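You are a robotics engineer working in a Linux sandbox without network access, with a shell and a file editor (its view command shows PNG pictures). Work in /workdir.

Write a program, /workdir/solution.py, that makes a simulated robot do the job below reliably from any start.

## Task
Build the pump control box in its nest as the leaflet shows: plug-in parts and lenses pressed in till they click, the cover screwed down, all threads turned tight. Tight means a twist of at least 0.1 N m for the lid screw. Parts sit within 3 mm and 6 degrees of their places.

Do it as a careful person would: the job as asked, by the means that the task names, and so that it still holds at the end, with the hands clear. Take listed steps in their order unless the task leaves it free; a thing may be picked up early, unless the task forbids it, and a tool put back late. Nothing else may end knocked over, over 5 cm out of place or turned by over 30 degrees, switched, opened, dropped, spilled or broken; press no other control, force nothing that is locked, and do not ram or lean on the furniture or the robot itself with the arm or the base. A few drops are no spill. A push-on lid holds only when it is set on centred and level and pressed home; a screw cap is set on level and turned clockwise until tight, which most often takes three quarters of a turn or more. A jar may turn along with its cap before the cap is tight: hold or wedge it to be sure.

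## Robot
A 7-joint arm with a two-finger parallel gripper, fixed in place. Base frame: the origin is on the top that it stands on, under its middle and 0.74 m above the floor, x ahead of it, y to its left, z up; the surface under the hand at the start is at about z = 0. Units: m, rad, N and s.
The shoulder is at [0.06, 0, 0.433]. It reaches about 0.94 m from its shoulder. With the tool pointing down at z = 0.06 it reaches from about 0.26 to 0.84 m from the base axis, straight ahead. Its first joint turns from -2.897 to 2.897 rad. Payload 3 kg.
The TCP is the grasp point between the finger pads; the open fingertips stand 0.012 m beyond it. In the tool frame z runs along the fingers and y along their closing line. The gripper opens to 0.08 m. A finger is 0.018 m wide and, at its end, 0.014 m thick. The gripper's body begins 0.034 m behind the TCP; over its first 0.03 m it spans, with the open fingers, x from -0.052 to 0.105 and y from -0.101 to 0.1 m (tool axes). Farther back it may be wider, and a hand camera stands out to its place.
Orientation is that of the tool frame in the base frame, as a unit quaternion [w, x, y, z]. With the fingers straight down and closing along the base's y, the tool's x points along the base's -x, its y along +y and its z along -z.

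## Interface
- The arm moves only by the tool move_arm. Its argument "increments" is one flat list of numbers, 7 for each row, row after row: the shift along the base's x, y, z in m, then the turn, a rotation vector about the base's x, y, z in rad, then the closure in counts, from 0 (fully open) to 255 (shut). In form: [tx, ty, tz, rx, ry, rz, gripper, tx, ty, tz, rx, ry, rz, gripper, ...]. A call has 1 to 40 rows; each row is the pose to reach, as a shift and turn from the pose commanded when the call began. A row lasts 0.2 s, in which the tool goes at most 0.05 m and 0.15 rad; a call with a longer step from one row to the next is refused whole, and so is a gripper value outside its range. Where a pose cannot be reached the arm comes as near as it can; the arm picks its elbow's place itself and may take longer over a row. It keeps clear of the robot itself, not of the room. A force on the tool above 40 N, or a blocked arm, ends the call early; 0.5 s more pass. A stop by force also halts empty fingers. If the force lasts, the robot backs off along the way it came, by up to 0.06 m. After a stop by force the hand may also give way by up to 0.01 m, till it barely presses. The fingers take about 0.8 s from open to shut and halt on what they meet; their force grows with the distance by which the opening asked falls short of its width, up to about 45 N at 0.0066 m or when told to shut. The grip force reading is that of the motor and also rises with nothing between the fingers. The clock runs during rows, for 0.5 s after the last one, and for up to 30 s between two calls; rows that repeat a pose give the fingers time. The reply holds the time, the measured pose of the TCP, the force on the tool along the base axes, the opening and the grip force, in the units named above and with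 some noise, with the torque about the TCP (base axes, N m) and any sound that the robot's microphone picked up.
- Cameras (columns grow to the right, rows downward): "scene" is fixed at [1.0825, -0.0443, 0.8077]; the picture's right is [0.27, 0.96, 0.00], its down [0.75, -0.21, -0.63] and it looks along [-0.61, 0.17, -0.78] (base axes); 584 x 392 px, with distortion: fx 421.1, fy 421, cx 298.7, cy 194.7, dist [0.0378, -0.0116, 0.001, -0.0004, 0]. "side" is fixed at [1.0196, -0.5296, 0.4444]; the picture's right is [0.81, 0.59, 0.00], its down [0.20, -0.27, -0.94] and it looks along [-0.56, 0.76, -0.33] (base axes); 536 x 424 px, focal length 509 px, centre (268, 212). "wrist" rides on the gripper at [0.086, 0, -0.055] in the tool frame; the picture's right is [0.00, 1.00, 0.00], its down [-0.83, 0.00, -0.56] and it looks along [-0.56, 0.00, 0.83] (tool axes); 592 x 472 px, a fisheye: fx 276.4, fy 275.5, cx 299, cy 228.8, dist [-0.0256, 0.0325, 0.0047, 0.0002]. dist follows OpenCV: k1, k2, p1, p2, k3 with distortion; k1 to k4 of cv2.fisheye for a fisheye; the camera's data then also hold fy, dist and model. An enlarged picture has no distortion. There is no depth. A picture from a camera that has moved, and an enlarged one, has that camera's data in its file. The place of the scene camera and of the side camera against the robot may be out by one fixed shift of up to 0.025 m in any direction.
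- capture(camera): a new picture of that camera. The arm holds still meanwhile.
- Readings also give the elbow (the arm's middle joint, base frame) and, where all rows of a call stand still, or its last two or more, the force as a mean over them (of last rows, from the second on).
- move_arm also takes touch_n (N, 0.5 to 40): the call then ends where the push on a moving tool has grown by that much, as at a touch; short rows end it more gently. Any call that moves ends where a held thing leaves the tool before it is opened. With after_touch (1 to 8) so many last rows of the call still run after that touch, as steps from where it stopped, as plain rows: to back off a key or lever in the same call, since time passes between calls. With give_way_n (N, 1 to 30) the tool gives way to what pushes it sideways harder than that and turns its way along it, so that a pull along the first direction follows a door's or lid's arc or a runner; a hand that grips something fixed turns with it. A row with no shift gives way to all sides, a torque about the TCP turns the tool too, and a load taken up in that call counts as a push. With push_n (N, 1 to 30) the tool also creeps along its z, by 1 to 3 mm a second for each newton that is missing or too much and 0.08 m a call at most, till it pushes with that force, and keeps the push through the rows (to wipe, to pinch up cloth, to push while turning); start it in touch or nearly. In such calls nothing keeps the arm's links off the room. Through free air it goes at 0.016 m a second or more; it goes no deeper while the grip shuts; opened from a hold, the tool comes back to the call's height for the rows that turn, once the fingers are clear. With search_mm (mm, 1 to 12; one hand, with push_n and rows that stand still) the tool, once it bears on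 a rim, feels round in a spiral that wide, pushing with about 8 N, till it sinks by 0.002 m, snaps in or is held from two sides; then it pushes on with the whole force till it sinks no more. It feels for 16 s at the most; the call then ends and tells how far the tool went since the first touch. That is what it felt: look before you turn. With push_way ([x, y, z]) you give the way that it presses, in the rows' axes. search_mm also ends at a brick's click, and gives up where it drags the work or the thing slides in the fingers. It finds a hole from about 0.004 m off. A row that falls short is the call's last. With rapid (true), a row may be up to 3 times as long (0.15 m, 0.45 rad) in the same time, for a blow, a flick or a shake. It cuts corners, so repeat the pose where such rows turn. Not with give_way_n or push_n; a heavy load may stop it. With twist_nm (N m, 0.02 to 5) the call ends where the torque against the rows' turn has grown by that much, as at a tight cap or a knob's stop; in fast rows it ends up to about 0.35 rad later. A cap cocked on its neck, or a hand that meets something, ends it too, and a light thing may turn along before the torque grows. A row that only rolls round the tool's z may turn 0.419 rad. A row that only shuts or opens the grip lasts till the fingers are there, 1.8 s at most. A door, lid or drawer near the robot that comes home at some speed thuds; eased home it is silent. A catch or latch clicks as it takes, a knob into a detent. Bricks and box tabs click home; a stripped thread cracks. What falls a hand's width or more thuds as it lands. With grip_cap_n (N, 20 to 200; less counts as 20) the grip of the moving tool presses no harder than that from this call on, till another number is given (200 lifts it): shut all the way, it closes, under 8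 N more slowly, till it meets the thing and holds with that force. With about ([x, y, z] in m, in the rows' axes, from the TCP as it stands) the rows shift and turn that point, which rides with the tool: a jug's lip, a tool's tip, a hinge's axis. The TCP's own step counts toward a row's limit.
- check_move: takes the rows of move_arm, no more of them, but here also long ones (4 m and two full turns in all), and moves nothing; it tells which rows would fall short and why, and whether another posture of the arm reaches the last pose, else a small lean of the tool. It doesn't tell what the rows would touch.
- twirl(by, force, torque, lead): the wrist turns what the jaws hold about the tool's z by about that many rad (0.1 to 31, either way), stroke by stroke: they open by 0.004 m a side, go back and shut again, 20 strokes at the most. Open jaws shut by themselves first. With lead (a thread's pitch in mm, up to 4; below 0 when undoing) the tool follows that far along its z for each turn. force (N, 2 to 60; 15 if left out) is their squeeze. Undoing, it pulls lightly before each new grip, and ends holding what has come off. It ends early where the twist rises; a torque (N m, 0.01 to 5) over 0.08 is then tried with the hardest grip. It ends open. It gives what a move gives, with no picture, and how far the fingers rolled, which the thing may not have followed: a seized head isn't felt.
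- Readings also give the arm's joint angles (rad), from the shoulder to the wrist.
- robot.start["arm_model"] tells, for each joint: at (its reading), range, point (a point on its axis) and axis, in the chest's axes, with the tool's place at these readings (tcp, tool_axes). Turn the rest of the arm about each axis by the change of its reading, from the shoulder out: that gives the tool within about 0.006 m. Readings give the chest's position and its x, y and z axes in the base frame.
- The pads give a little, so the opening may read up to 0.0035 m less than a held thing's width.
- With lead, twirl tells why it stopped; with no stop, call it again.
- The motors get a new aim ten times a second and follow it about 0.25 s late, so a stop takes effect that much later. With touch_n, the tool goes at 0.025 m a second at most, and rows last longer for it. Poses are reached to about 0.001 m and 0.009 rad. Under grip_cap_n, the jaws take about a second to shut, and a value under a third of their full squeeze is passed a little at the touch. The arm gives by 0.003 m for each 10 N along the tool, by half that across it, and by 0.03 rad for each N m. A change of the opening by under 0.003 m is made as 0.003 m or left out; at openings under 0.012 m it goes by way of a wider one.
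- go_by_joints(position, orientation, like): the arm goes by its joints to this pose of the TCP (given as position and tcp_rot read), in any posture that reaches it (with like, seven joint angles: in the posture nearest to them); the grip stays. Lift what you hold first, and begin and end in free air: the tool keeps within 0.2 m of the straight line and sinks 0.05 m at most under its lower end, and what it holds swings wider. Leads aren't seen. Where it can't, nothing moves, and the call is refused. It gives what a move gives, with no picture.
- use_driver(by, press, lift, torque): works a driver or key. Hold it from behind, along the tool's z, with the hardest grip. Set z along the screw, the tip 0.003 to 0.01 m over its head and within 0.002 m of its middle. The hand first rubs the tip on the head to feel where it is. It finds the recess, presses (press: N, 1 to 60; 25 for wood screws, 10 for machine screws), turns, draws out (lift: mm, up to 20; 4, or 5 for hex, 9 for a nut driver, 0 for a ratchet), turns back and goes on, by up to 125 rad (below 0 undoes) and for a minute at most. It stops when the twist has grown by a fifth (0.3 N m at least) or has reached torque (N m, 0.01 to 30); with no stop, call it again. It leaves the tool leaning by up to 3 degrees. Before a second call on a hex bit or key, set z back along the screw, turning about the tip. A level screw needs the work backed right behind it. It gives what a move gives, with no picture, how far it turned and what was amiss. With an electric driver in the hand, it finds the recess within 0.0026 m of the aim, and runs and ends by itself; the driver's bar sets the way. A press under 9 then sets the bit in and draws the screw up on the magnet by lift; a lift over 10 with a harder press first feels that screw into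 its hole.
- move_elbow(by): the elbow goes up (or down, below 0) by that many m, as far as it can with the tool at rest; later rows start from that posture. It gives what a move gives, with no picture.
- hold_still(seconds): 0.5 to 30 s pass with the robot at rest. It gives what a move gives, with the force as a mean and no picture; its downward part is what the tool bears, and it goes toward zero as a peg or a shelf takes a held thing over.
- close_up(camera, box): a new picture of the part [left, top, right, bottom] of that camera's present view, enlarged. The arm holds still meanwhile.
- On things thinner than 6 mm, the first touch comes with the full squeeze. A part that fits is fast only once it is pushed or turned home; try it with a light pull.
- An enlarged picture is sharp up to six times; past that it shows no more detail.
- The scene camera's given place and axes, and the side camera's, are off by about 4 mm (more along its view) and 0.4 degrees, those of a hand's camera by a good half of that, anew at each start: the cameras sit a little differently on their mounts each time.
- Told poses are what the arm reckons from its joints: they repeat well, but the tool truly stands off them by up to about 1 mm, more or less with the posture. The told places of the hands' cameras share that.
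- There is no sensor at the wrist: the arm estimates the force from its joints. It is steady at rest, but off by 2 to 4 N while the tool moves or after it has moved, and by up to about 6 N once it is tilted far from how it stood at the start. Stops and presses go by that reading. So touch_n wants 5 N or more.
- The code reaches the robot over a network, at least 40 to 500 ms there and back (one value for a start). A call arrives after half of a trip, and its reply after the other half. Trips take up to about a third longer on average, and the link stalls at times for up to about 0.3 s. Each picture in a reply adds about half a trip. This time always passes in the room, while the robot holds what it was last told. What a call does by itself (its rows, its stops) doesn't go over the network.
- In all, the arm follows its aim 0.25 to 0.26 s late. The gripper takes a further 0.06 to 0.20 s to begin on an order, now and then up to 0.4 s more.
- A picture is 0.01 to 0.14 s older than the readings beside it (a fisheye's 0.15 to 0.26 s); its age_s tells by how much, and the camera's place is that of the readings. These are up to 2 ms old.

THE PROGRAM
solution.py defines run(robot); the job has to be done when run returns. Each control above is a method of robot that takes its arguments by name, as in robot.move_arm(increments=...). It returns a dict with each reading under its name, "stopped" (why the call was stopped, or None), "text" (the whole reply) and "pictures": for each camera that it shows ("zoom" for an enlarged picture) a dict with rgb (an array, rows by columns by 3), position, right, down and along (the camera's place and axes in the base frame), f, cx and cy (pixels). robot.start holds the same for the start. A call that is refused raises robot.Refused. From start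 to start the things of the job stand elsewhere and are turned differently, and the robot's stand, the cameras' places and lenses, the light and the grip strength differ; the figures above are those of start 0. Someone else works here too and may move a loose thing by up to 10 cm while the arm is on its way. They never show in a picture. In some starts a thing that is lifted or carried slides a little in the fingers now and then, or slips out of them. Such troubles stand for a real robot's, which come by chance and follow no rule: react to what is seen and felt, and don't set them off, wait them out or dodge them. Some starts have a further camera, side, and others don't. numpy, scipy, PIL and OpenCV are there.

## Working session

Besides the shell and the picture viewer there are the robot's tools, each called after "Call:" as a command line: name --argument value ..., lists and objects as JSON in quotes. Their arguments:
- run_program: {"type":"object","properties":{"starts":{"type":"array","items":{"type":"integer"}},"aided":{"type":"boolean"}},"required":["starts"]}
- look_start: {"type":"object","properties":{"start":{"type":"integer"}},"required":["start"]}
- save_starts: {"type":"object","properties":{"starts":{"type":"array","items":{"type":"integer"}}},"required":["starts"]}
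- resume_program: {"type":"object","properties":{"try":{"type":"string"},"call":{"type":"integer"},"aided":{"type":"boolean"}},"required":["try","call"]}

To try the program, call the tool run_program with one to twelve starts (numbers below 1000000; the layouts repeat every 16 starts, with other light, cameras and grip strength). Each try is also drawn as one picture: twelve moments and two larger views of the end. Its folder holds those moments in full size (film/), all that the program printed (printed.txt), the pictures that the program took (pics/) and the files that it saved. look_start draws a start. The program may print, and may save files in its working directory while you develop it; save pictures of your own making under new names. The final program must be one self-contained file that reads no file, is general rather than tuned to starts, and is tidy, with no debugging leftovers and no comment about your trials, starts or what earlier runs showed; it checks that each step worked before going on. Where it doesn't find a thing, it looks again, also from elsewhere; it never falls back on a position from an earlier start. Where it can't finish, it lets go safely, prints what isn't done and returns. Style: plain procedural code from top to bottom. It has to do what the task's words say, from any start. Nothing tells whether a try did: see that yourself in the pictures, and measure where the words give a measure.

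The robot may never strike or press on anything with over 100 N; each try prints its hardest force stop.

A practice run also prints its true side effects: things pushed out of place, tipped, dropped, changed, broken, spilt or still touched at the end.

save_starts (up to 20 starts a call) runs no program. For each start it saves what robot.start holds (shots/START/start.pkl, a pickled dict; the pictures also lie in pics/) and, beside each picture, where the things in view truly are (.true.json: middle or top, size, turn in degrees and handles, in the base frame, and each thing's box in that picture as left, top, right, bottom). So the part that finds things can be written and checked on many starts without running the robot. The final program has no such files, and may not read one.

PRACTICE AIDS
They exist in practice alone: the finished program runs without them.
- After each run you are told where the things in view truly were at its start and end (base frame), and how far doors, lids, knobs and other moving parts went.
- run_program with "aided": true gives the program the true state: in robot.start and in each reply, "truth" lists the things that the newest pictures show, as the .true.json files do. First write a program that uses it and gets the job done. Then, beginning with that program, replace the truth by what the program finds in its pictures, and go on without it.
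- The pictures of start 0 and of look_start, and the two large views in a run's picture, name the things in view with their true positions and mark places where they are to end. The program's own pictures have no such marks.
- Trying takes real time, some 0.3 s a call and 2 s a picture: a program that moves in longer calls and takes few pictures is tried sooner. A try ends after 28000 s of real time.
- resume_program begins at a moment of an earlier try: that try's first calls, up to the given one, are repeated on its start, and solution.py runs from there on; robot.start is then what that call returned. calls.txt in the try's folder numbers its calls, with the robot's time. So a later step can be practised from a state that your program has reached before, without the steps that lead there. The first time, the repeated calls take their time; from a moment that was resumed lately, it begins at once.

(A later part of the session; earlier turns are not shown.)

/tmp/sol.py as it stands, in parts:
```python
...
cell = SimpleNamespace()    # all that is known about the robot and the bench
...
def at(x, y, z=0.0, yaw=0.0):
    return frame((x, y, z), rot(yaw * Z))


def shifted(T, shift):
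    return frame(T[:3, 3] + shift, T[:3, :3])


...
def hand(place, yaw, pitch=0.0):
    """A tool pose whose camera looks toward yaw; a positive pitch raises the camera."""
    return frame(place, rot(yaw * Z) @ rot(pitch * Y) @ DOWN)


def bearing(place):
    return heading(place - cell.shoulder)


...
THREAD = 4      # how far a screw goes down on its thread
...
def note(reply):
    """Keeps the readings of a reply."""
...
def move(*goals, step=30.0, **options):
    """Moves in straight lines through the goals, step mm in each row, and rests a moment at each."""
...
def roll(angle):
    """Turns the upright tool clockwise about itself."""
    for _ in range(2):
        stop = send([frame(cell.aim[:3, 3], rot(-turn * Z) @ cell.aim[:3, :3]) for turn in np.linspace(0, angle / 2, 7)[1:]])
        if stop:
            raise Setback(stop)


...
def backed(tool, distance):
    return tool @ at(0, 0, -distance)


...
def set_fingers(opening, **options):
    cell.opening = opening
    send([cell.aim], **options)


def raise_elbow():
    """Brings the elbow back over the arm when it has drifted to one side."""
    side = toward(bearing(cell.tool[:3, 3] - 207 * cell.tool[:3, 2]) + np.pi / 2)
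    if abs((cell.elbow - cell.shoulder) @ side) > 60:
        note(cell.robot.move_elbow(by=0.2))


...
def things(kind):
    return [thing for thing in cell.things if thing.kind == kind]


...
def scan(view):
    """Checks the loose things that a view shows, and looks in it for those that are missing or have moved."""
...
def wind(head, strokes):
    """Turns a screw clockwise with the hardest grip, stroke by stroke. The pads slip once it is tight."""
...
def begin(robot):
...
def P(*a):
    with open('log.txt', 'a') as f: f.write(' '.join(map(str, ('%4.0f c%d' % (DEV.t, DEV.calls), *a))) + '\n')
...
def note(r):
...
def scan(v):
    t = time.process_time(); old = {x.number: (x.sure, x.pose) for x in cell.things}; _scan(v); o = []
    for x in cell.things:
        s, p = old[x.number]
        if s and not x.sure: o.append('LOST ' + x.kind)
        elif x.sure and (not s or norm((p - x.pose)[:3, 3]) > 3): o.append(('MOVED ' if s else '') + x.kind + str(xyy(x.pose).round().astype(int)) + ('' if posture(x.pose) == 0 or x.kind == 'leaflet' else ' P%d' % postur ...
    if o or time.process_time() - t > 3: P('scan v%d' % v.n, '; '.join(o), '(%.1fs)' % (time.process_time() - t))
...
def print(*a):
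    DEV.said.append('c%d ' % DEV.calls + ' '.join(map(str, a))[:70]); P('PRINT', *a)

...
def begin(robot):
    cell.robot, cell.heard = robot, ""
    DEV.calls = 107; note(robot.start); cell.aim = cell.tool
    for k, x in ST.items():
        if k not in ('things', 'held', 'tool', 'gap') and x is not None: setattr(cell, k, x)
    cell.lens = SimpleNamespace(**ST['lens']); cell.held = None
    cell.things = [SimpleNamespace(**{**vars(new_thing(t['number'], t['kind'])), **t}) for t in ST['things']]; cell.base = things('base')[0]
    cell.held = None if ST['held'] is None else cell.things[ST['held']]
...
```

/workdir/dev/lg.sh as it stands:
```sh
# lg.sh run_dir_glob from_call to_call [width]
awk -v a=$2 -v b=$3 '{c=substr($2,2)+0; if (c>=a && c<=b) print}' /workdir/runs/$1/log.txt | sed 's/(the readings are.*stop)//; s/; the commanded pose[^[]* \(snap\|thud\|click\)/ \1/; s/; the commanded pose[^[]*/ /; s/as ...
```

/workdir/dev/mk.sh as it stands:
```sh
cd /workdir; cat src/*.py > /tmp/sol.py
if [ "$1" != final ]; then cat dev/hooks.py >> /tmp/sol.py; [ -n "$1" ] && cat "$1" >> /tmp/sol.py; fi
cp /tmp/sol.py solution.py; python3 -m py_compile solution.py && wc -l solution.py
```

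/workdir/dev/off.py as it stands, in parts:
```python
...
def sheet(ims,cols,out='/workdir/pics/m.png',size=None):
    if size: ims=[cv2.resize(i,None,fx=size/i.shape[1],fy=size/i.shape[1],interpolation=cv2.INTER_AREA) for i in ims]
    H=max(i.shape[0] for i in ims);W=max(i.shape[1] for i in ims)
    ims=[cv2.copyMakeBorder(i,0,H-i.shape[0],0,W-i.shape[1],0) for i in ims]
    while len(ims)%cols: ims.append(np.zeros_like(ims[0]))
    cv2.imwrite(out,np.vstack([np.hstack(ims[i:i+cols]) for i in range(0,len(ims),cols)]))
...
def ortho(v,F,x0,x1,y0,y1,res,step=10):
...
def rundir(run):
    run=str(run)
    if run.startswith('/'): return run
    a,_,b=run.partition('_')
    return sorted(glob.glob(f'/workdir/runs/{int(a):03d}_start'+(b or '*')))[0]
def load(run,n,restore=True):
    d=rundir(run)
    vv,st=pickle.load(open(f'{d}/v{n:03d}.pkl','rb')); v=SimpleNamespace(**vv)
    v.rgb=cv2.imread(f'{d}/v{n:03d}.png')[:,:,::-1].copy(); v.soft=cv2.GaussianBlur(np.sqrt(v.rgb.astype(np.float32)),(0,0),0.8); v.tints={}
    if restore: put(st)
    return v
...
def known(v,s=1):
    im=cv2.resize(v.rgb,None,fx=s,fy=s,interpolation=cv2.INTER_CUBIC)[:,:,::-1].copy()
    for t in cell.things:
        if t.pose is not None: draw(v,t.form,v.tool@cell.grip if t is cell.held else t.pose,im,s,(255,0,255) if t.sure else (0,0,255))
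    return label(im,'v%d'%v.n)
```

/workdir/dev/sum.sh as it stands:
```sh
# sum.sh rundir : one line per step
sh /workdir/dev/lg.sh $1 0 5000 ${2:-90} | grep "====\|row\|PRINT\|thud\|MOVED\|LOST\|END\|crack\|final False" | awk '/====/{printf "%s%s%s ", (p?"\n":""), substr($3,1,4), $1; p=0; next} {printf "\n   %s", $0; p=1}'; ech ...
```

```bash
cd /workdir; sh dev/sum.sh 033_start21; sh dev/sum.sh 033_start29; sh dev/sum.sh 033_start17 | head -30; sh dev/sum.sh 033_start22 | head -30
```

```text
gromc57 gromc79 gromc102 boarc126 
   c133 >> row 6: the held thing left the tool [227.2 339. 80.8] gap 0.0 [ 0.5 0.7 -1.7]
   c133 PRINT board: row 6: the held thing left the tool 
relac167 capac188 moduc212 fusec235 
   c235 grip fuse at [787.3 209.5 0. 146.7] yaw 57 pitch -10 w 28 d 14 open 40 final False sh
   c238 grip fuse at [787.8 210.7 0. 146.5] yaw 56 pitch -10 w 28 d 14 open 40 final False sh
fusec270 sensc297 motoc320 mainc341 covec362 screc400 screc498 greec595 
   c609 >> row 9: it sank and bears again, or is held from two sides [422.8 216.4 89.3] gap 1
redc617 
   c631 >> row 9: it sank and bears again, or is held from two sides [474.8 216.1 89.6] gap 1
   c638 PRINT The box is built.
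   c639 END real 1476
gromc60 
   c63 scan v62 MOVED mains plug[542 74 0 -2] (1.0s)
gromc86 gromc111 
   c111 grip grommet at [203.2 100.7 0. 38.7] yaw 39 pitch 45 w 11 d 12 open 23 final False s
   c114 grip grommet at [204.4 100.1 0. 40.7] yaw 41 pitch 45 w 11 d 12 open 23 final False s
   c121 >> row 7: TOUCH [447.3 67. 16.4] gap 11.0 [-2.3 1. 1.8]
boarc151 relac182 capac206 moduc227 fusec248 fusec269 
   c272 scan v271 MOVED fuse[881 191 0 7] (0.1s)
sensc302 motoc322 mainc342 covec365 screc402 screc499 greec594 redc615 
   c636 PRINT The box is built.
   c637 END real 1308

   c42 scan v41 MOVED grommet[322 -47 0 121]; grommet[276 -45 0 144]; grommet[291 31 0 178] (
gromc57 gromc85 gromc109 boarc134 relac164 capac190 moduc211 fusec236 fusec256 sensc293 motoc314 mainc339 covec359 screc400 
   c494 >> row 5: LIMIT at 40 N [445.1 -68.6 86.8] gap 19.2 [ 0.7 -0.7 0.2]
   c494 PRINT screw: row 5: LIMIT at 40 N 
   c503 >> row 2: the held thing left the tool [442.8 -66.5 108.9] gap 0.0 [-1.4 -0.8 1.4]
   c503 PRINT screw: row 2: the held thing left the tool 
   c508 PRINT screw: there is no room to take it
   c508 PRINT screw: there is no room to take it
   c508 PRINT screw: there is no room to take it
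   c508 PRINT screw: there is no room to take it
   c508 PRINT screw: there is no room to take it
   c508 PRINT screw: there is no room to take it
   c508 PRINT screw: there is no room to take it
   c508 PRINT screw: there is no room to take it
   c508 PRINT screw: there is no room to take it
   c508 PRINT screw: there is no room to take it
   c508 PRINT Stopped: the screw cannot be built in. Not built in: screw, screw, green lens, 
   c509 END real 942
gromc58 gromc80 
   c89 >> row 3: the held thing left the tool [324.2 172.7 76.9] gap 0.0 [-1.5 0.1 0.7]
   c89 PRINT grommet: row 3: the held thing left the tool 
   c94 grip grommet at [300.1 155.3 5.5 -7.6] yaw 82 pitch 0 w 26 d 11 open 38 final False sh
   c98 grip grommet at [299.6 155.5 5.5 -7.9] yaw 82 pitch 0 w 26 d 11 open 38 final False sh
   c105 >> row 7: TOUCH [400.5 115.3 13.3] gap 25.4 [-0.1 -1. 2. ]
   c110 PRINT grommet: the arm does not reach its pose
   c113 PRINT grommet: the arm does not reach its pose
   c116 PRINT grommet: the arm does not reach its pose
   c119 PRINT grommet: the arm does not reach its pose
   c122 PRINT grommet: the arm does not reach its pose
   c125 PRINT grommet: the arm does not reach its pose
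   c128 PRINT grommet: the arm does not reach its pose
   c131 PRINT grommet: the arm does not reach its pose
   c134 PRINT grommet: the arm does not reach its pose
   c137 PRINT grommet: the arm does not reach its pose
   c137 PRINT Stopped: the grommet cannot be built in. Not built in: grommet, grommet, board,
   c139 END real 200
```

```bash
cd /workdir; sed -n '485,497p' runs/033_start17/calls.txt | cut -c1-260; echo; cat runs/034*/trace.txt | cut -c1-200 | head -50
```

```text
485 863.3 s move_arm
486 864.3 s move_arm
487 866.2 s move_arm
488 868.0 s move_arm
489 869.3 s move_arm
490 871.1 s move_arm
491 873.0 s move_arm
492 874.4 s move_arm
493 875.9 s move_arm
494 877.4 s move_arm
495 879.4 s move_arm
496 880.5 s move_elbow
497 881.7 s hold_still

c108 209.5 run/begin [400.7 114.9  69.2] roll 0.00 lean [0. 0.] gap 37.3 F [-0.4 -0.1 -2.5] q [0.48, 0.69, -0.28, 2.24, -2.47, -0.29, -0.72] 
c109 213.8 travel/move [412.5 118.7  66.5] roll 3.14 lean [-3.8 11.1] gap 34.3 F [-0.6 -1.  -0.8] q [0.48, 0.85, -0.21, 1.96, -2.85, -0.57, -0.27] out of reach, approached as far as the arm can: row 2
c110 214.8 travel/move [412.6 118.5  66.5] roll 3.14 lean [-3.8 11.1] gap 34.3 F [-0.3 -0.7 -0.6] q [0.48, 0.85, -0.21, 1.96, -2.85, -0.57, -0.27] out of reach, approached as far as the arm can: row 1
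```

```bash
cd /workdir; cat > /tmp/e1.py <<'E'
def run(robot):
    begin(robot)
    import json
    P(json.dumps(robot.start["arm_model"]))
    head=np.array([445.,-69,90])
    move(shifted(cell.aim,(380-cell.aim[2,3])*Z))
    tool = hand(head, bearing(head) + 3.2)
    move(shifted(tool,290*Z)); move(tool); raise_elbow()
    set_fingers(19)
    for k in range(9):
        try:
            roll(4.8); roll(-4.8)
        except Setback as e: P('setback',e); move(tool)
    move(shifted(tool,60*Z))
    r=robot.go_by_joints(position=[float(v) for v in cell.aim[:3,3]/1000], orientation=[float(v) for v in np.roll(Rotation.from_matrix(cell.aim[:3,:3]).as_quat(),1)], like=[0,0.3,0,2.4,0,0.2,-3.0])
    note(r); P(r['text'])
E
sh dev/mk.sh /tmp/e1.py
```

```text
1573 solution.py
```

Call:
run_program --starts '[17]'

```text
start 17: the program ran to its end; ended at 82 s after 43 calls; force stops 0; side effects: none; picture: runs/035_start17/film.png
truly, at the start (base frame, m): cable grommet middle [0.322, -0.048, 0.009], turned -58.0 degrees; cable grommet middle [0.276, -0.046, 0.009], turned -36.0 degrees; cable grommet middle [0.291, 0.029, 0.009], turned -1.0 degrees; control board middle [0.383, 0.078, 0.014], turned -39.0 degrees; control box cover middle [0.245, 0.285, 0.029], turned -37.0 degrees; mains plug middle [0.609, -0.278, 0.013], turned -3.0 degrees; motor plug middle [0.448, -0.346, 0.013], turned -39.0 degrees; sensor plug middle [0.597, -0.476, 0.013], turned -50.0 degrees; fuse carrier middle [0.561, -0.493, 0.012], turned -86.0 degrees; fuse carrier middle [0.709, -0.451, 0.012], turned -59.0 degrees; motor relay middle [0.438, -0.283, 0.018], turned -38.0 degrees; program module middle [0.5, -0.336, 0.016], turned -25.0 degrees; plug-in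 capacitor middle [0.732, -0.244, 0.022], turned -75.0 degrees; green lamp lens middle [0.654, -0.23, 0.014], turned -45.0 degrees; red lamp lens middle [0.686, -0.261, 0.014], turned -45.0 degrees; lid screw middle [0.718, -0.293, 0.016], turned -45.0 degrees
truly, at the end (base frame, m): cable grommet middle [0.322, -0.048, 0.009], turned -58.0 degrees; cable grommet middle [0.276, -0.046, 0.009], turned -36.0 degrees; cable grommet middle [0.291, 0.029, 0.009], turned -1.0 degrees; control board middle [0.383, 0.078, 0.014], turned -39.0 degrees; control box cover middle [0.245, 0.285, 0.029], turned -37.0 degrees; mains plug middle [0.609, -0.278, 0.013], turned -3.0 degrees; motor plug middle [0.448, -0.346, 0.013], turned -39.0 degrees; sensor plug middle [0.597, -0.476, 0.013], turned -50.0 degrees; fuse carrier middle [0.561, -0.493, 0.012], turned -86.0 degrees; fuse carrier middle [0.709, -0.451, 0.012], turned -59.0 degrees; motor relay middle [0.438, -0.283, 0.018], turned -38.0 degrees; program module middle [0.5, -0.336, 0.016], turned -25.0 degrees; plug-in capacitor middle [0.732, -0.244, 0.022], turned -75.0 degrees; green lamp lens middle [0.654, -0.23, 0.014], turned -45.0 degrees; red lamp lens middle [0.686, -0.261, 0.014], turned -45.0 degrees; lid screw middle [0.718, -0.293, 0.016], turned -45.0 degrees
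```

```bash
cd /workdir; head -c 2500 runs/035_start17/log.txt; echo; tail -12 runs/035_start17/log.txt | cut -c1-300; cat runs/035*/trace.txt | cut -c1-200 | awk 'NR<14||NR>36'
```

```text
   0 c1 {"at": [0.02548, -0.20159, -0.10769, 2.63388, -0.03316, 0.70808, -0.0548], "range": [[-2.86234, 2.86234], [-1.72788, 1.72788], [-2.86234, 2.86234], [0.10472, 3.03687], [-2.86234, 2.86234], [-0.57596, 3.12414], [-3.64774, 2.07694]], "point": [[0.06, 0.0, 0.0], [0.06, 0.0, 0.0], [-0.0032, -0.0016, 0.3096], [0.0773, -0.0084, 0.3261], [0.3892, -0.0283, 0.0881], [0.3892, -0.0283, 0.0881], [0.4771, -0.0331, -0.0188]], "axis": [[0.0, 0.0, 1.0], [-0.0255, 0.9997, 0.0], [-0.2001, -0.0051, 0.9798], [0.0798, 0.9966, 0.0215], [0.6497, -0.0357, -0.7593], [0.0547, 0.9985, -0.0001], [0.0004, -0.0001, -1.0]], "slides": [false, false, false, false, false, false, false], "tcp": [0.4771, -0.0331, -0.1188], "tool_axes": [[-1.0, -0.0001, -0.0004], [-0.0001, 1.0, -0.0001], [0.0004, -0.0001, -1.0]]}
  82 c44 t: 82.0
position: [0.4446, -0.0692, 0.1499]
tcp_rot: [0.001, 0.998, -0.06, -0.001]
contact_force: [-0.4, 0.3, -0.4]
ft_torque: [-0.18, -0.2, -0.12]
finger_gap: 0.0187
grasp_force: 0.0
joint angles: [-0.271, 0.239, 0.07, 2.726, -0.101, 0.178, -3.124]
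elbow: [0.211, -0.036, 0.7199]
chest position: [-0.0001, 0.0002, 0.4329]
chest axes: [[1.0, 0.0, 0.0], [0.0, 1.0, 0.0], [0.0, 0.0, 1.0]]

   0 c1 {"at": [0.02548, -0.20159, -0.10769, 2.63388, -0.03316, 0.70808, -0.0548], "range": [[-2.86234, 2.86234], [-1.72788, 1.72788], [-2.86234, 2.86234], [0.10472, 3.03687], [-2.86234, 2.86234], [-0.57596, 3.12414], [-3.64774, 2.07694]], "point": [[0.06, 0.0, 0.0], [0.06, 0.0, 0.0], [-0.0032, -0.0
  82 c44 t: 82.0
position: [0.4446, -0.0692, 0.1499]
tcp_rot: [0.001, 0.998, -0.06, -0.001]
contact_force: [-0.4, 0.3, -0.4]
ft_torque: [-0.18, -0.2, -0.12]
finger_gap: 0.0187
grasp_force: 0.0
joint angles: [-0.271, 0.239, 0.07, 2.726, -0.101, 0.178, -3.124]
elbow: [0.211, -0.036, 0.7199]
chest position: [-0.0001, 0.0002, 0.4329]
chest axes: [[1.0, 0.0, 0.0], [0.0, 1.0, 0.0], [0.0, 0.0, 1.0]]
c1 0.0 run/begin [477.1 -32.9 314.3] roll 0.00 lean [0. 0.] gap 79.9 F [0. 0. 0.] q [0.03, -0.2, -0.11, 2.63, -0.03, 0.71, -0.05] 
c2 1.5 run/move [476.9 -33.  379.7] roll 0.08 lean [ 0. -0.] gap 79.9 F [ 0.1 -0.8  0.8] q [0.02, -0.33, -0.1, 2.56, -0.04, 0.91, -0.05] 
c3 6.5 run/move [447.8 -66.1 380.3] roll 2.94 lean [-0.  -0.1] gap 79.9 F [ 0.3  1.  -0.1] q [0.4, -0.48, -0.56, 2.62, -0.31, 0.95, -2.7] 
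c4 7.8 run/move [445.1 -69.1 380. ] roll 3.20 lean [-0.  -0.1] gap 79.9 F [-0.5 -1.  -0.8] q [0.44, -0.5, -0.61, 2.63, -0.34, 0.96, -2.93] 
c5 10.6 run/move [444.8 -68.7  89.6] roll 3.19 lean [ 0. -0.] gap 79.9 F [-1.5  0.   0. ] q [0.0, 0.47, -0.05, 2.63, 0.58, 0.04, -3.64] 
c6 12.1 run/set_fingers [444.8 -68.7  89.7] roll 3.19 lean [ 0. -0.] gap 18.7 F [-1.4  0.   0. ] q [0.0, 0.47, -0.05, 2.63, 0.58, 0.04, -3.64] 
c7 13.9 run/roll [445.1 -69.   89.8] roll 0.79 lean [-0.1 -0.1] gap 18.7 F [-1.  -1.9  0.7] q [0.47, 0.55, -0.41, 2.55, 1.19, 0.22, -1.69] 
c8 15.9 run/roll [445.2 -69.2  89.2] roll -1.61 lean [-0.2  0.1] gap 18.7 F [ 0.2 -0.2 -0.4] q [0.76, 0.65, -0.67, 2.52, 1.37, 0.39, 0.63] 
c9 17.7 run/roll [445.4 -68.8  90.4] roll 0.81 lean [-0.1 -0.1] gap 18.7 F [-1.4 -1.2 -0.4] q [0.47, 0.55, -0.42, 2.55, 1.19, 0.23, -1.7] 
c10 19.6 run/roll [445.4 -69.3  89.6] roll 3.21 lean [-0.2  0.1] gap 18.7 F [-0.9  0.3 -1. ] q [-0.07, 0.47, -0.03, 2.65, 0.35, 0.03, -3.47] 
c11 21.4 run/roll [445.  -68.9  89.8] roll 0.79 lean [0.2 0.2] gap 18.7 F [-0.7 -1.5  0.2] q [0.38, 0.52, -0.34, 2.56, 1.11, 0.19, -1.63] 
c12 23.5 run/roll [444.7 -69.6  90.3] roll -1.60 lean [-0.1 -0.1] gap 18.7 F [ 0.5 -0.9 -0.8] q [0.71, 0.63, -0.63, 2.53, 1.35, 0.36, 0.62] 
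c13 25.3 run/roll [445.1 -69.   90.1] roll 0.81 lean [ 0. -0.] gap 18.7 F [-0.7 -2.8  1.3] q [0.39, 0.52, -0.35, 2.56, 1.11, 0.19, -1.65] 
c37 70.1 run/roll [445.5 -69.8  89.7] roll 0.80 lean [0.3 0.1] gap 18.7 F [ 0.6 -0.8  0.1] q [0.3, 0.51, -0.27, 2.57, 1.04, 0.16, -1.59] 
c38 71.9 run/roll [445.  -69.1  89.9] roll 3.21 lean [0.  0.3] gap 18.7 F [-1.7 -1.  -0.1] q [-0.13, 0.46, -0.01, 2.66, 0.15, 0.03, -3.32] 
c39 73.8 run/roll [445.2 -69.6  90.2] roll 0.79 lean [ 0.3 -0. ] gap 18.7 F [-0.5 -1.4  1.1] q [0.27, 0.5, -0.24, 2.57, 1.01, 0.14, -1.57] 
c40 75.6 run/roll [445.3 -69.3  89.8] roll -1.61 lean [-0.2 -0.1] gap 18.7 F [ 0.3  0.7 -0.3] q [0.65, 0.6, -0.57, 2.53, 1.31, 0.32, 0.65] 
c41 77.5 run/roll [445.5 -68.9  90. ] roll 0.81 lean [-0.   0.1] gap 18.7 F [-1.7 -1.9  1. ] q [0.29, 0.51, -0.26, 2.57, 1.01, 0.14, -1.58] 
c42 79.3 run/roll [445.4 -69.3  90. ] roll 3.21 lean [-0.1  0.1] gap 18.7 F [-0.4 -0.1  1.2] q [-0.14, 0.46, -0.01, 2.66, 0.13, 0.02, -3.3] 
c43 80.8 run/move [444.5 -69.2 150.1] roll 3.20 lean [0.  0.1] gap 18.7 F [ 0.7 -1.5 -0.8] q [-0.1, 0.24, -0.06, 2.73, 0.08, 0.18, -3.26] 
c44 82.0 _run_code/run [444.6 -69.2 149.9] roll 3.20 lean [-0.1  0.1] gap 18.7 F [-0.4  0.3 -0.4] q [-0.27, 0.24, 0.07, 2.73, -0.1, 0.18, -3.12] 
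```

```bash
cd /workdir; grep -h "twirl\|twist" runs/*/log.txt | cut -c1-220 | head -40; grep -l "twirl" runs/*/log.txt; sh dev/lg.sh 033_start21 400 500 140
```

```text
 888 c451    twirl 17.593 7 [364.8 264.3  86.7] [-2.5 -0.6 -0.6]
 958 c453    twirl 10.838 8 [363.6 264.9  87.6] [-2.3 -0.3  0.6]
1023 c454    twirl 14.504 8 [364.7 265.5  87.7] [-1.  -1.3  1.2]
1079 c455    twirl 7.156 7 [364.6 265.1  87.7] [-1.3 -2.3 -0.1]
 930 c509    twirl 0.157 2 [364.1 265.1  87.8] [-2.3 -0.1  0.5]
 930 c509    >> the twist at the wrist rose to the torque asked for  [364.1 265.1  87.8] gap 16.9 [-2.3 -0.1  0.5]
stopped: the twist at the wrist rose to the torque asked for
 943 c512    twirl 0.035 2 [364.3 265.3  87.8] [-2.6 -1.9  0. ]
 943 c512    >> the twist at the wrist rose to the torque asked for  [364.3 265.3  87.8] gap 15.9 [-2.6 -1.9  0. ]
stopped: the twist at the wrist rose to the torque asked for
 982 c538    twirl 3.002 5 [363.6 265.3  87.6] [-1.5 -1.1 -0.1]
 983 c540 PIC 539 twirl0.2
 994 c541    twirl 3.002 2 [363.5 264.6  87.4] [-1.4 -0.8 -1.2]
 995 c543 PIC 542 twirl0.3
 987 c542    twirl 1.117 2 [365.2 265.2  87.5] [-0.1  0.  -0.3]
 987 c542    >> the twist at the wrist rose to the torque asked for  [365.2 265.2  87.5] gap 17.0 [-0.1  0.  -0.3]
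1150 c631    twirl 0.367 2 [536.2 265.1  87.6] [ 0.8 -0.1  1.1]
1150 c631    >> the twist at the wrist rose to the torque asked for  [536.2 265.1  87.6] gap 17.0 [ 0.8 -0.1  1.1]
 828 c464    twirl 0.942 2 [444.5 -69.5  87.5] [-1.1 -2.3  1.2]
 828 c464    >> the twist at the wrist rose to the torque asked for  [444.5 -69.5  87.5] gap 16.1 [-1.1 -2.3  1.2]
 894 c464    twirl 1.1 3 [363.9 264.7  87.3] [0.8 1.2 0.6]
 894 c464    >> the twist at the wrist rose to the torque asked for  [363.9 264.7  87.3] gap 17.1 [0.8 1.2 0.6]
1080 c565    twirl 0.297 2 [535.3 265.3  87.3] [-0.3  0.  -0.6]
1080 c565    >> the twist at the wrist rose to the torque asked for  [535.3 265.3  87.3] gap 16.8 [-0.3  0.  -0.6]
 850 c467    twirl 0.209 2 [365.4 266.3  87.4] [-1.3 -0.2 -1.2]
 850 c467    >> the twist at the wrist rose to the torque asked for  [365.4 266.3  87.4] gap 16.8 [-1.3 -0.2 -1.2]
1018 c564    twirl 0.035 2 [535.7 265.8  86.8] [-1.3  1.2  0. ]
1018 c564    >> the twist at the wrist rose to the torque asked for  [535.7 265.8  86.8] gap 17.5 [-1.3  1.2  0. ]
runs/025_start2/log.txt
runs/026_start2/log.txt
runs/027_start2/log.txt
runs/028_start0/log.txt
runs/033_start17/log.txt
runs/033_start21/log.txt
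runs/033_start29/log.txt
c400 tips -0.1 
c400 ==== screw real 764
c400 grip screw at [717.4 300.1 4. 0.1] yaw 150 pitch 0 w 11 d 4 open 23 
c403 grip screw at [714.4 300.4 4. -0.2] yaw 150 pitch 0 w 11 d 4 open 23 
c407 take gap 9.0 
c410 check_grip v409 kept 0.69 slid 0.73 [ 0. -0.1 0.4] [-0. -0. 0.]
c410 fit line_up cover v409 0.62/0.49 [-1.7 -0.9 0. 0. 0. 0.2]
c415 press 6 [362. 265.3 91.5] F [-0.5 -0.9 7. ] 
c416 feel_in proud 0.6 
c420 see_in_seat v419 0.76 [ 0.2 0. -0.4 0. 0. -0. ] 
c464 twirl 1.1 3 [363.9 264.7 87.3] [0.8 1.2 0.6]
c464 >> the twist at the wrist rose to the torque asked for [363.9 264.7 87.3] gap 17.1 [0.8 1.2 0.6]
c475 press 6 [362.9 265.7 90.4] F [-0.8 1.7 6.4] 
c477 tips 0.3 
c498 ==== screw real 1049
c498 grip screw at [762.4 300.2 4. 0.1] yaw -150 pitch 0 w 11 d 4 open 23 
```

```bash
cd /workdir; sed -n '474,484p' runs/033_start17/calls.txt; cat > /tmp/e1.py <<'E'
def run(robot):
    begin(robot)
    cell.held=None; cell.opening=0
    cover=things('cover')[0]; thing=[t for t in things('screw') if t.loose][0]
    seat=shifted(cover.pose@at(-86,0,26),-THREAD*Z); thing.pose=seat
    head = seat[:3, 3] + (thing.form.size[2] - 3.3 + 12) * Z
    P(head)
    for k in range(3):
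        try: wind(head,2)
        except Setback as e: P('setback',e)
        move(backed(cell.aim, 40), step=10)
E
python3 dev/res.py 33_17 477 /tmp/e1.py
```

```text
474 847.3 s move_arm
475 848.8 s move_arm
476 850.8 s move_arm
477 852.3 s move_arm
478 853.3 s move_arm
479 854.4 s move_arm
480 855.4 s move_arm
481 856.5 s move_arm
482 858.3 s move_arm
483 859.6 s move_arm
484 861.4 s move_arm
1585 solution.py
033_start17
```

Call:
resume_program --try "runs/033_start17" --call 477

```text
start 17: the program ran to its end; ended at 930 s after 48 calls; force stops 0; side effects: none; picture: runs/036_start17/film.png
truly, at the start (base frame, m): cable grommet middle [0.322, -0.048, 0.009], turned -58.0 degrees; cable grommet middle [0.276, -0.046, 0.009], turned -36.0 degrees; cable grommet middle [0.291, 0.029, 0.009], turned -1.0 degrees; control board middle [0.383, 0.078, 0.014], turned -39.0 degrees; control box cover middle [0.245, 0.285, 0.029], turned -37.0 degrees; mains plug middle [0.609, -0.278, 0.013], turned -3.0 degrees; motor plug middle [0.448, -0.346, 0.013], turned -39.0 degrees; sensor plug middle [0.597, -0.476, 0.013], turned -50.0 degrees; fuse carrier middle [0.561, -0.493, 0.012], turned -86.0 degrees; fuse carrier middle [0.709, -0.451, 0.012], turned -59.0 degrees; motor relay middle [0.438, -0.283, 0.018], turned -38.0 degrees; program module middle [0.5, -0.336, 0.016], turned -25.0 degrees; plug-in capacitor middle [0.732, -0.244, 0.022], turned -75.0 degrees; green lamp lens middle [0.654, -0.23, 0.014], turned -45.0 degrees; red lamp lens middle [0.686, -0.261, 0.014], turned -45.0 degrees; lid screw middle [0.718, -0.293, 0.016], turned -45.0 degrees
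truly, at the end (base frame, m): cable grommet middle [0.42, -0.15, 0.023], turned -45.0 degrees; cable grommet middle [0.453, -0.183, 0.023], turned -45.0 degrees; cable grommet middle [0.485, -0.215, 0.023], turned 135.0 degrees; control board middle [0.511, -0.124, 0.034], turned -45.0 degrees; control box cover middle [0.505, -0.13, 0.061], turned -45.0 degrees; mains plug middle [0.45, -0.12, 0.035], turned -45.0 degrees; motor plug middle [0.483, -0.152, 0.035], turned -45.0 degrees; sensor plug middle [0.515, -0.185, 0.035], turned -45.0 degrees; fuse carrier middle [0.54, -0.159, 0.035], turned -45.0 degrees; fuse carrier middle [0.475, -0.094, 0.034], turned -45.0 degrees; motor relay middle [0.568, -0.133, 0.04], turned -45.0 degrees; program module middle [0.536, -0.099, 0.038], turned -46.0 degrees; plug-in capacitor middle [0.501, -0.069, 0.044], turned -60.0 degrees; green lamp lens middle [0.654, -0.23, 0.014], turned -45.0 degrees; red lamp lens middle [0.686, -0.261, 0.014], turned -45.0 degrees; lid screw middle [0.445, -0.069, 0.066], turned -46.0 degrees
```

```bash
cd /workdir; cat runs/036*/log.txt | cut -c1-200; cat runs/036*/trace.txt | cut -c1-200 | head -22
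```

```text
 852 c478 [445.  -68.9  87.1]
c478 852.3 run/begin [445.4 -68.7  96.1] roll 0.00 lean [0. 0.] gap 19.0 F [-2.3  0.8  1.4] q [-0.26, 0.44, 0.02, 2.67, -0.26, 0.04, -3.0] 
c479 853.7 travel/move [444.5 -69.  112.1] roll 3.20 lean [-0.  -0.1] gap 19.0 F [-0.7 -1.7  1.7] q [-0.29, 0.38, 0.05, 2.69, -0.26, 0.08, -3.0] 
c480 855.2 settle/move [445.  -69.1  95.8] roll 3.20 lean [-0.  -0.1] gap 19.0 F [-1.2 -0.2  1.8] q [-0.26, 0.44, 0.02, 2.67, -0.27, 0.03, -2.99] 
c481 857.0 wind/move [444.9 -69.2  86.6] roll 3.20 lean [-0.  -0.1] gap 19.0 F [-1.5 -2.3  1.3] q [-0.25, 0.48, 0.01, 2.66, -0.28, 0.01, -2.98] 
c482 858.3 wind/set_fingers [444.9 -69.4  87.1] roll 3.20 lean [-0.  -0.1] gap 9.1 F [-1.9 -2.6  3.5] q [-0.25, 0.47, 0.01, 2.66, -0.28, 0.01, -2.98] 
c483 860.1 wind/roll [444.8 -69.4  87.5] roll 0.80 lean [ 0.2 -0.5] gap 9.1 F [ 0.5 -3.9  3.8] q [0.1, 0.49, -0.1, 2.6, 0.84, 0.07, -1.45] 
c484 862.0 wind/roll [444.8 -69.3  87.5] roll -1.61 lean [-0.1 -0.1] gap 9.1 F [ 0.9 -2.1  4.2] q [0.55, 0.58, -0.49, 2.53, 1.26, 0.27, 0.67] 
c485 863.0 wind/set_fingers [445.  -69.   86.6] roll -1.60 lean [-0.1 -0.1] gap 19.2 F [ 0.1 -1.3  2.3] q [0.55, 0.58, -0.48, 2.53, 1.27, 0.27, 0.66] 
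c486 865.0 wind/roll [444.7 -68.5  86.8] roll 0.80 lean [-0.2 -0.1] gap 19.0 F [-1.3 -0.7  0.9] q [0.13, 0.5, -0.13, 2.6, 0.85, 0.08, -1.46] 
c487 866.8 wind/roll [445.2 -68.9  86.7] roll 3.21 lean [-0.1 -0.1] gap 19.0 F [ 0.3 -1.6 -1. ] q [-0.23, 0.47, 0.0, 2.66, -0.22, 0.01, -3.04] 
c488 868.1 wind/set_fingers [445.2 -69.3  86.7] roll 3.20 lean [-0.1 -0.1] gap 9.4 F [-0.4 -4.1 -0.8] q [-0.23, 0.48, 0.0, 2.66, -0.22, 0.01, -3.03] 
c489 869.9 wind/roll [445.3 -69.2  87.7] roll 0.79 lean [ 0.2 -0.3] gap 9.1 F [-1.  -0.6  6.1] q [0.12, 0.49, -0.12, 2.59, 0.87, 0.08, -1.47] 
c490 871.8 wind/roll [445.  -68.7  87.5] roll -1.61 lean [-0.2  0. ] gap 8.9 F [ 1.3 -1.7  4.7] q [0.57, 0.59, -0.51, 2.53, 1.27, 0.28, 0.67] 
c491 872.8 wind/set_fingers [445.2 -68.4  86.4] roll -1.60 lean [-0.1  0.1] gap 19.0 F [ 1.5 -1.5  1.2] q [0.57, 0.59, -0.5, 2.53, 1.28, 0.28, 0.66] 
c492 874.7 wind/roll [445.  -68.   86.5] roll 0.80 lean [-0.1 -0.4] gap 19.0 F [ 0.  -1.5  0.2] q [0.11, 0.5, -0.11, 2.6, 0.84, 0.06, -1.45] 
c493 876.5 wind/roll [445.2 -69.3  86.7] roll 3.21 lean [0.1 0.3] gap 19.0 F [-0.3 -1.4  0.5] q [-0.23, 0.47, 0.01, 2.66, -0.18, 0.02, -3.07] 
c494 878.2 run/move [445.  -68.8 127.1] roll 3.20 lean [0.2 0.3] gap 19.0 F [-0.9 -0.4  0.9] q [-0.3, 0.32, 0.08, 2.7, -0.18, 0.12, -3.07] 
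c495 879.6 travel/move [444.7 -69.1 111.9] roll 3.20 lean [0.2 0.3] gap 19.0 F [-0.8 -1.6 -0.9] q [-0.28, 0.38, 0.05, 2.69, -0.19, 0.08, -3.06] 
c496 881.0 settle/move [445.2 -69.1  96.3] roll 3.20 lean [-0.2 -0.1] gap 19.0 F [ 0.  -2.4 -1.7] q [-0.23, 0.44, 0.01, 2.67, -0.21, 0.03, -3.04] 
c497 882.9 wind/move [445.2 -68.5  87.2] roll 3.20 lean [-0.2 -0.1] gap 19.0 F [-0.5 -3.  -0.8] q [-0.22, 0.47, -0.0, 2.66, -0.22, 0.01, -3.03] 
c498 883.9 wind/set_fingers [445.  -69.4  87.3] roll 3.20 lean [-0.2 -0.1] gap 9.1 F [-0.4 -4.5 -0.2] q [-0.22, 0.47, -0.0, 2.66, -0.22, 0.01, -3.03] 
c499 885.9 wind/roll [445.5 -69.1  87.6] roll 0.80 lean [ 0. -0.] gap 9.1 F [ 1.1 -1.8  0.8] q [0.15, 0.5, -0.14, 2.59, 0.86, 0.09, -1.46] 
```

```bash
cd /workdir; cat > /tmp/t.py <<'E'
exec(open('/workdir/dev/off.py').read())
v=load('33_17',507)
t=[t for t in things('screw') if not t.sure][0]
scan(v)
sheet([known(v),v.rgb[:,:,::-1].copy()],2)
E
python3 /tmp/t.py
```

```text
(no output)
```

View /workdir/pics/m.png

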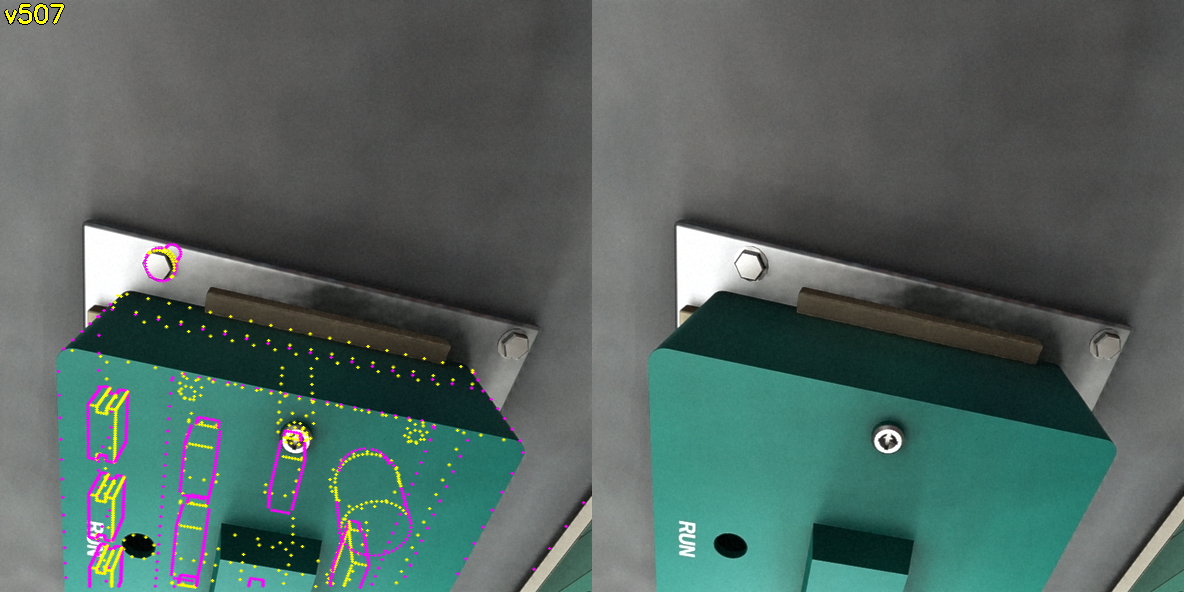

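```bash
cd /workdir; cat > /tmp/t.py <<'E'
exec(open('/workdir/dev/off.py').read())
v=load('33_17',507)
a=ortho(v,cell.base.pose@at(0,0,10),-160,-80,-120,120,0.25)
import glob
ns=sorted(int(f[-7:-4]) for f in glob.glob(rundir('33_17')+'/v0[0-2]?.pkl')); print(ns)
B=cell.base.pose
v=load('33_17',ns[2],False); v.pose=v.told@cell.eye
b=ortho(v,B@at(0,0,10),-150,150,-120,120,0.25)
cv2.imwrite('/workdir/pics/m.png',np.hstack([a,b]))
E
python3 /tmp/t.py
```

```text
[0, 4, 7, 10, 14, 17, 20, 23, 27]
```

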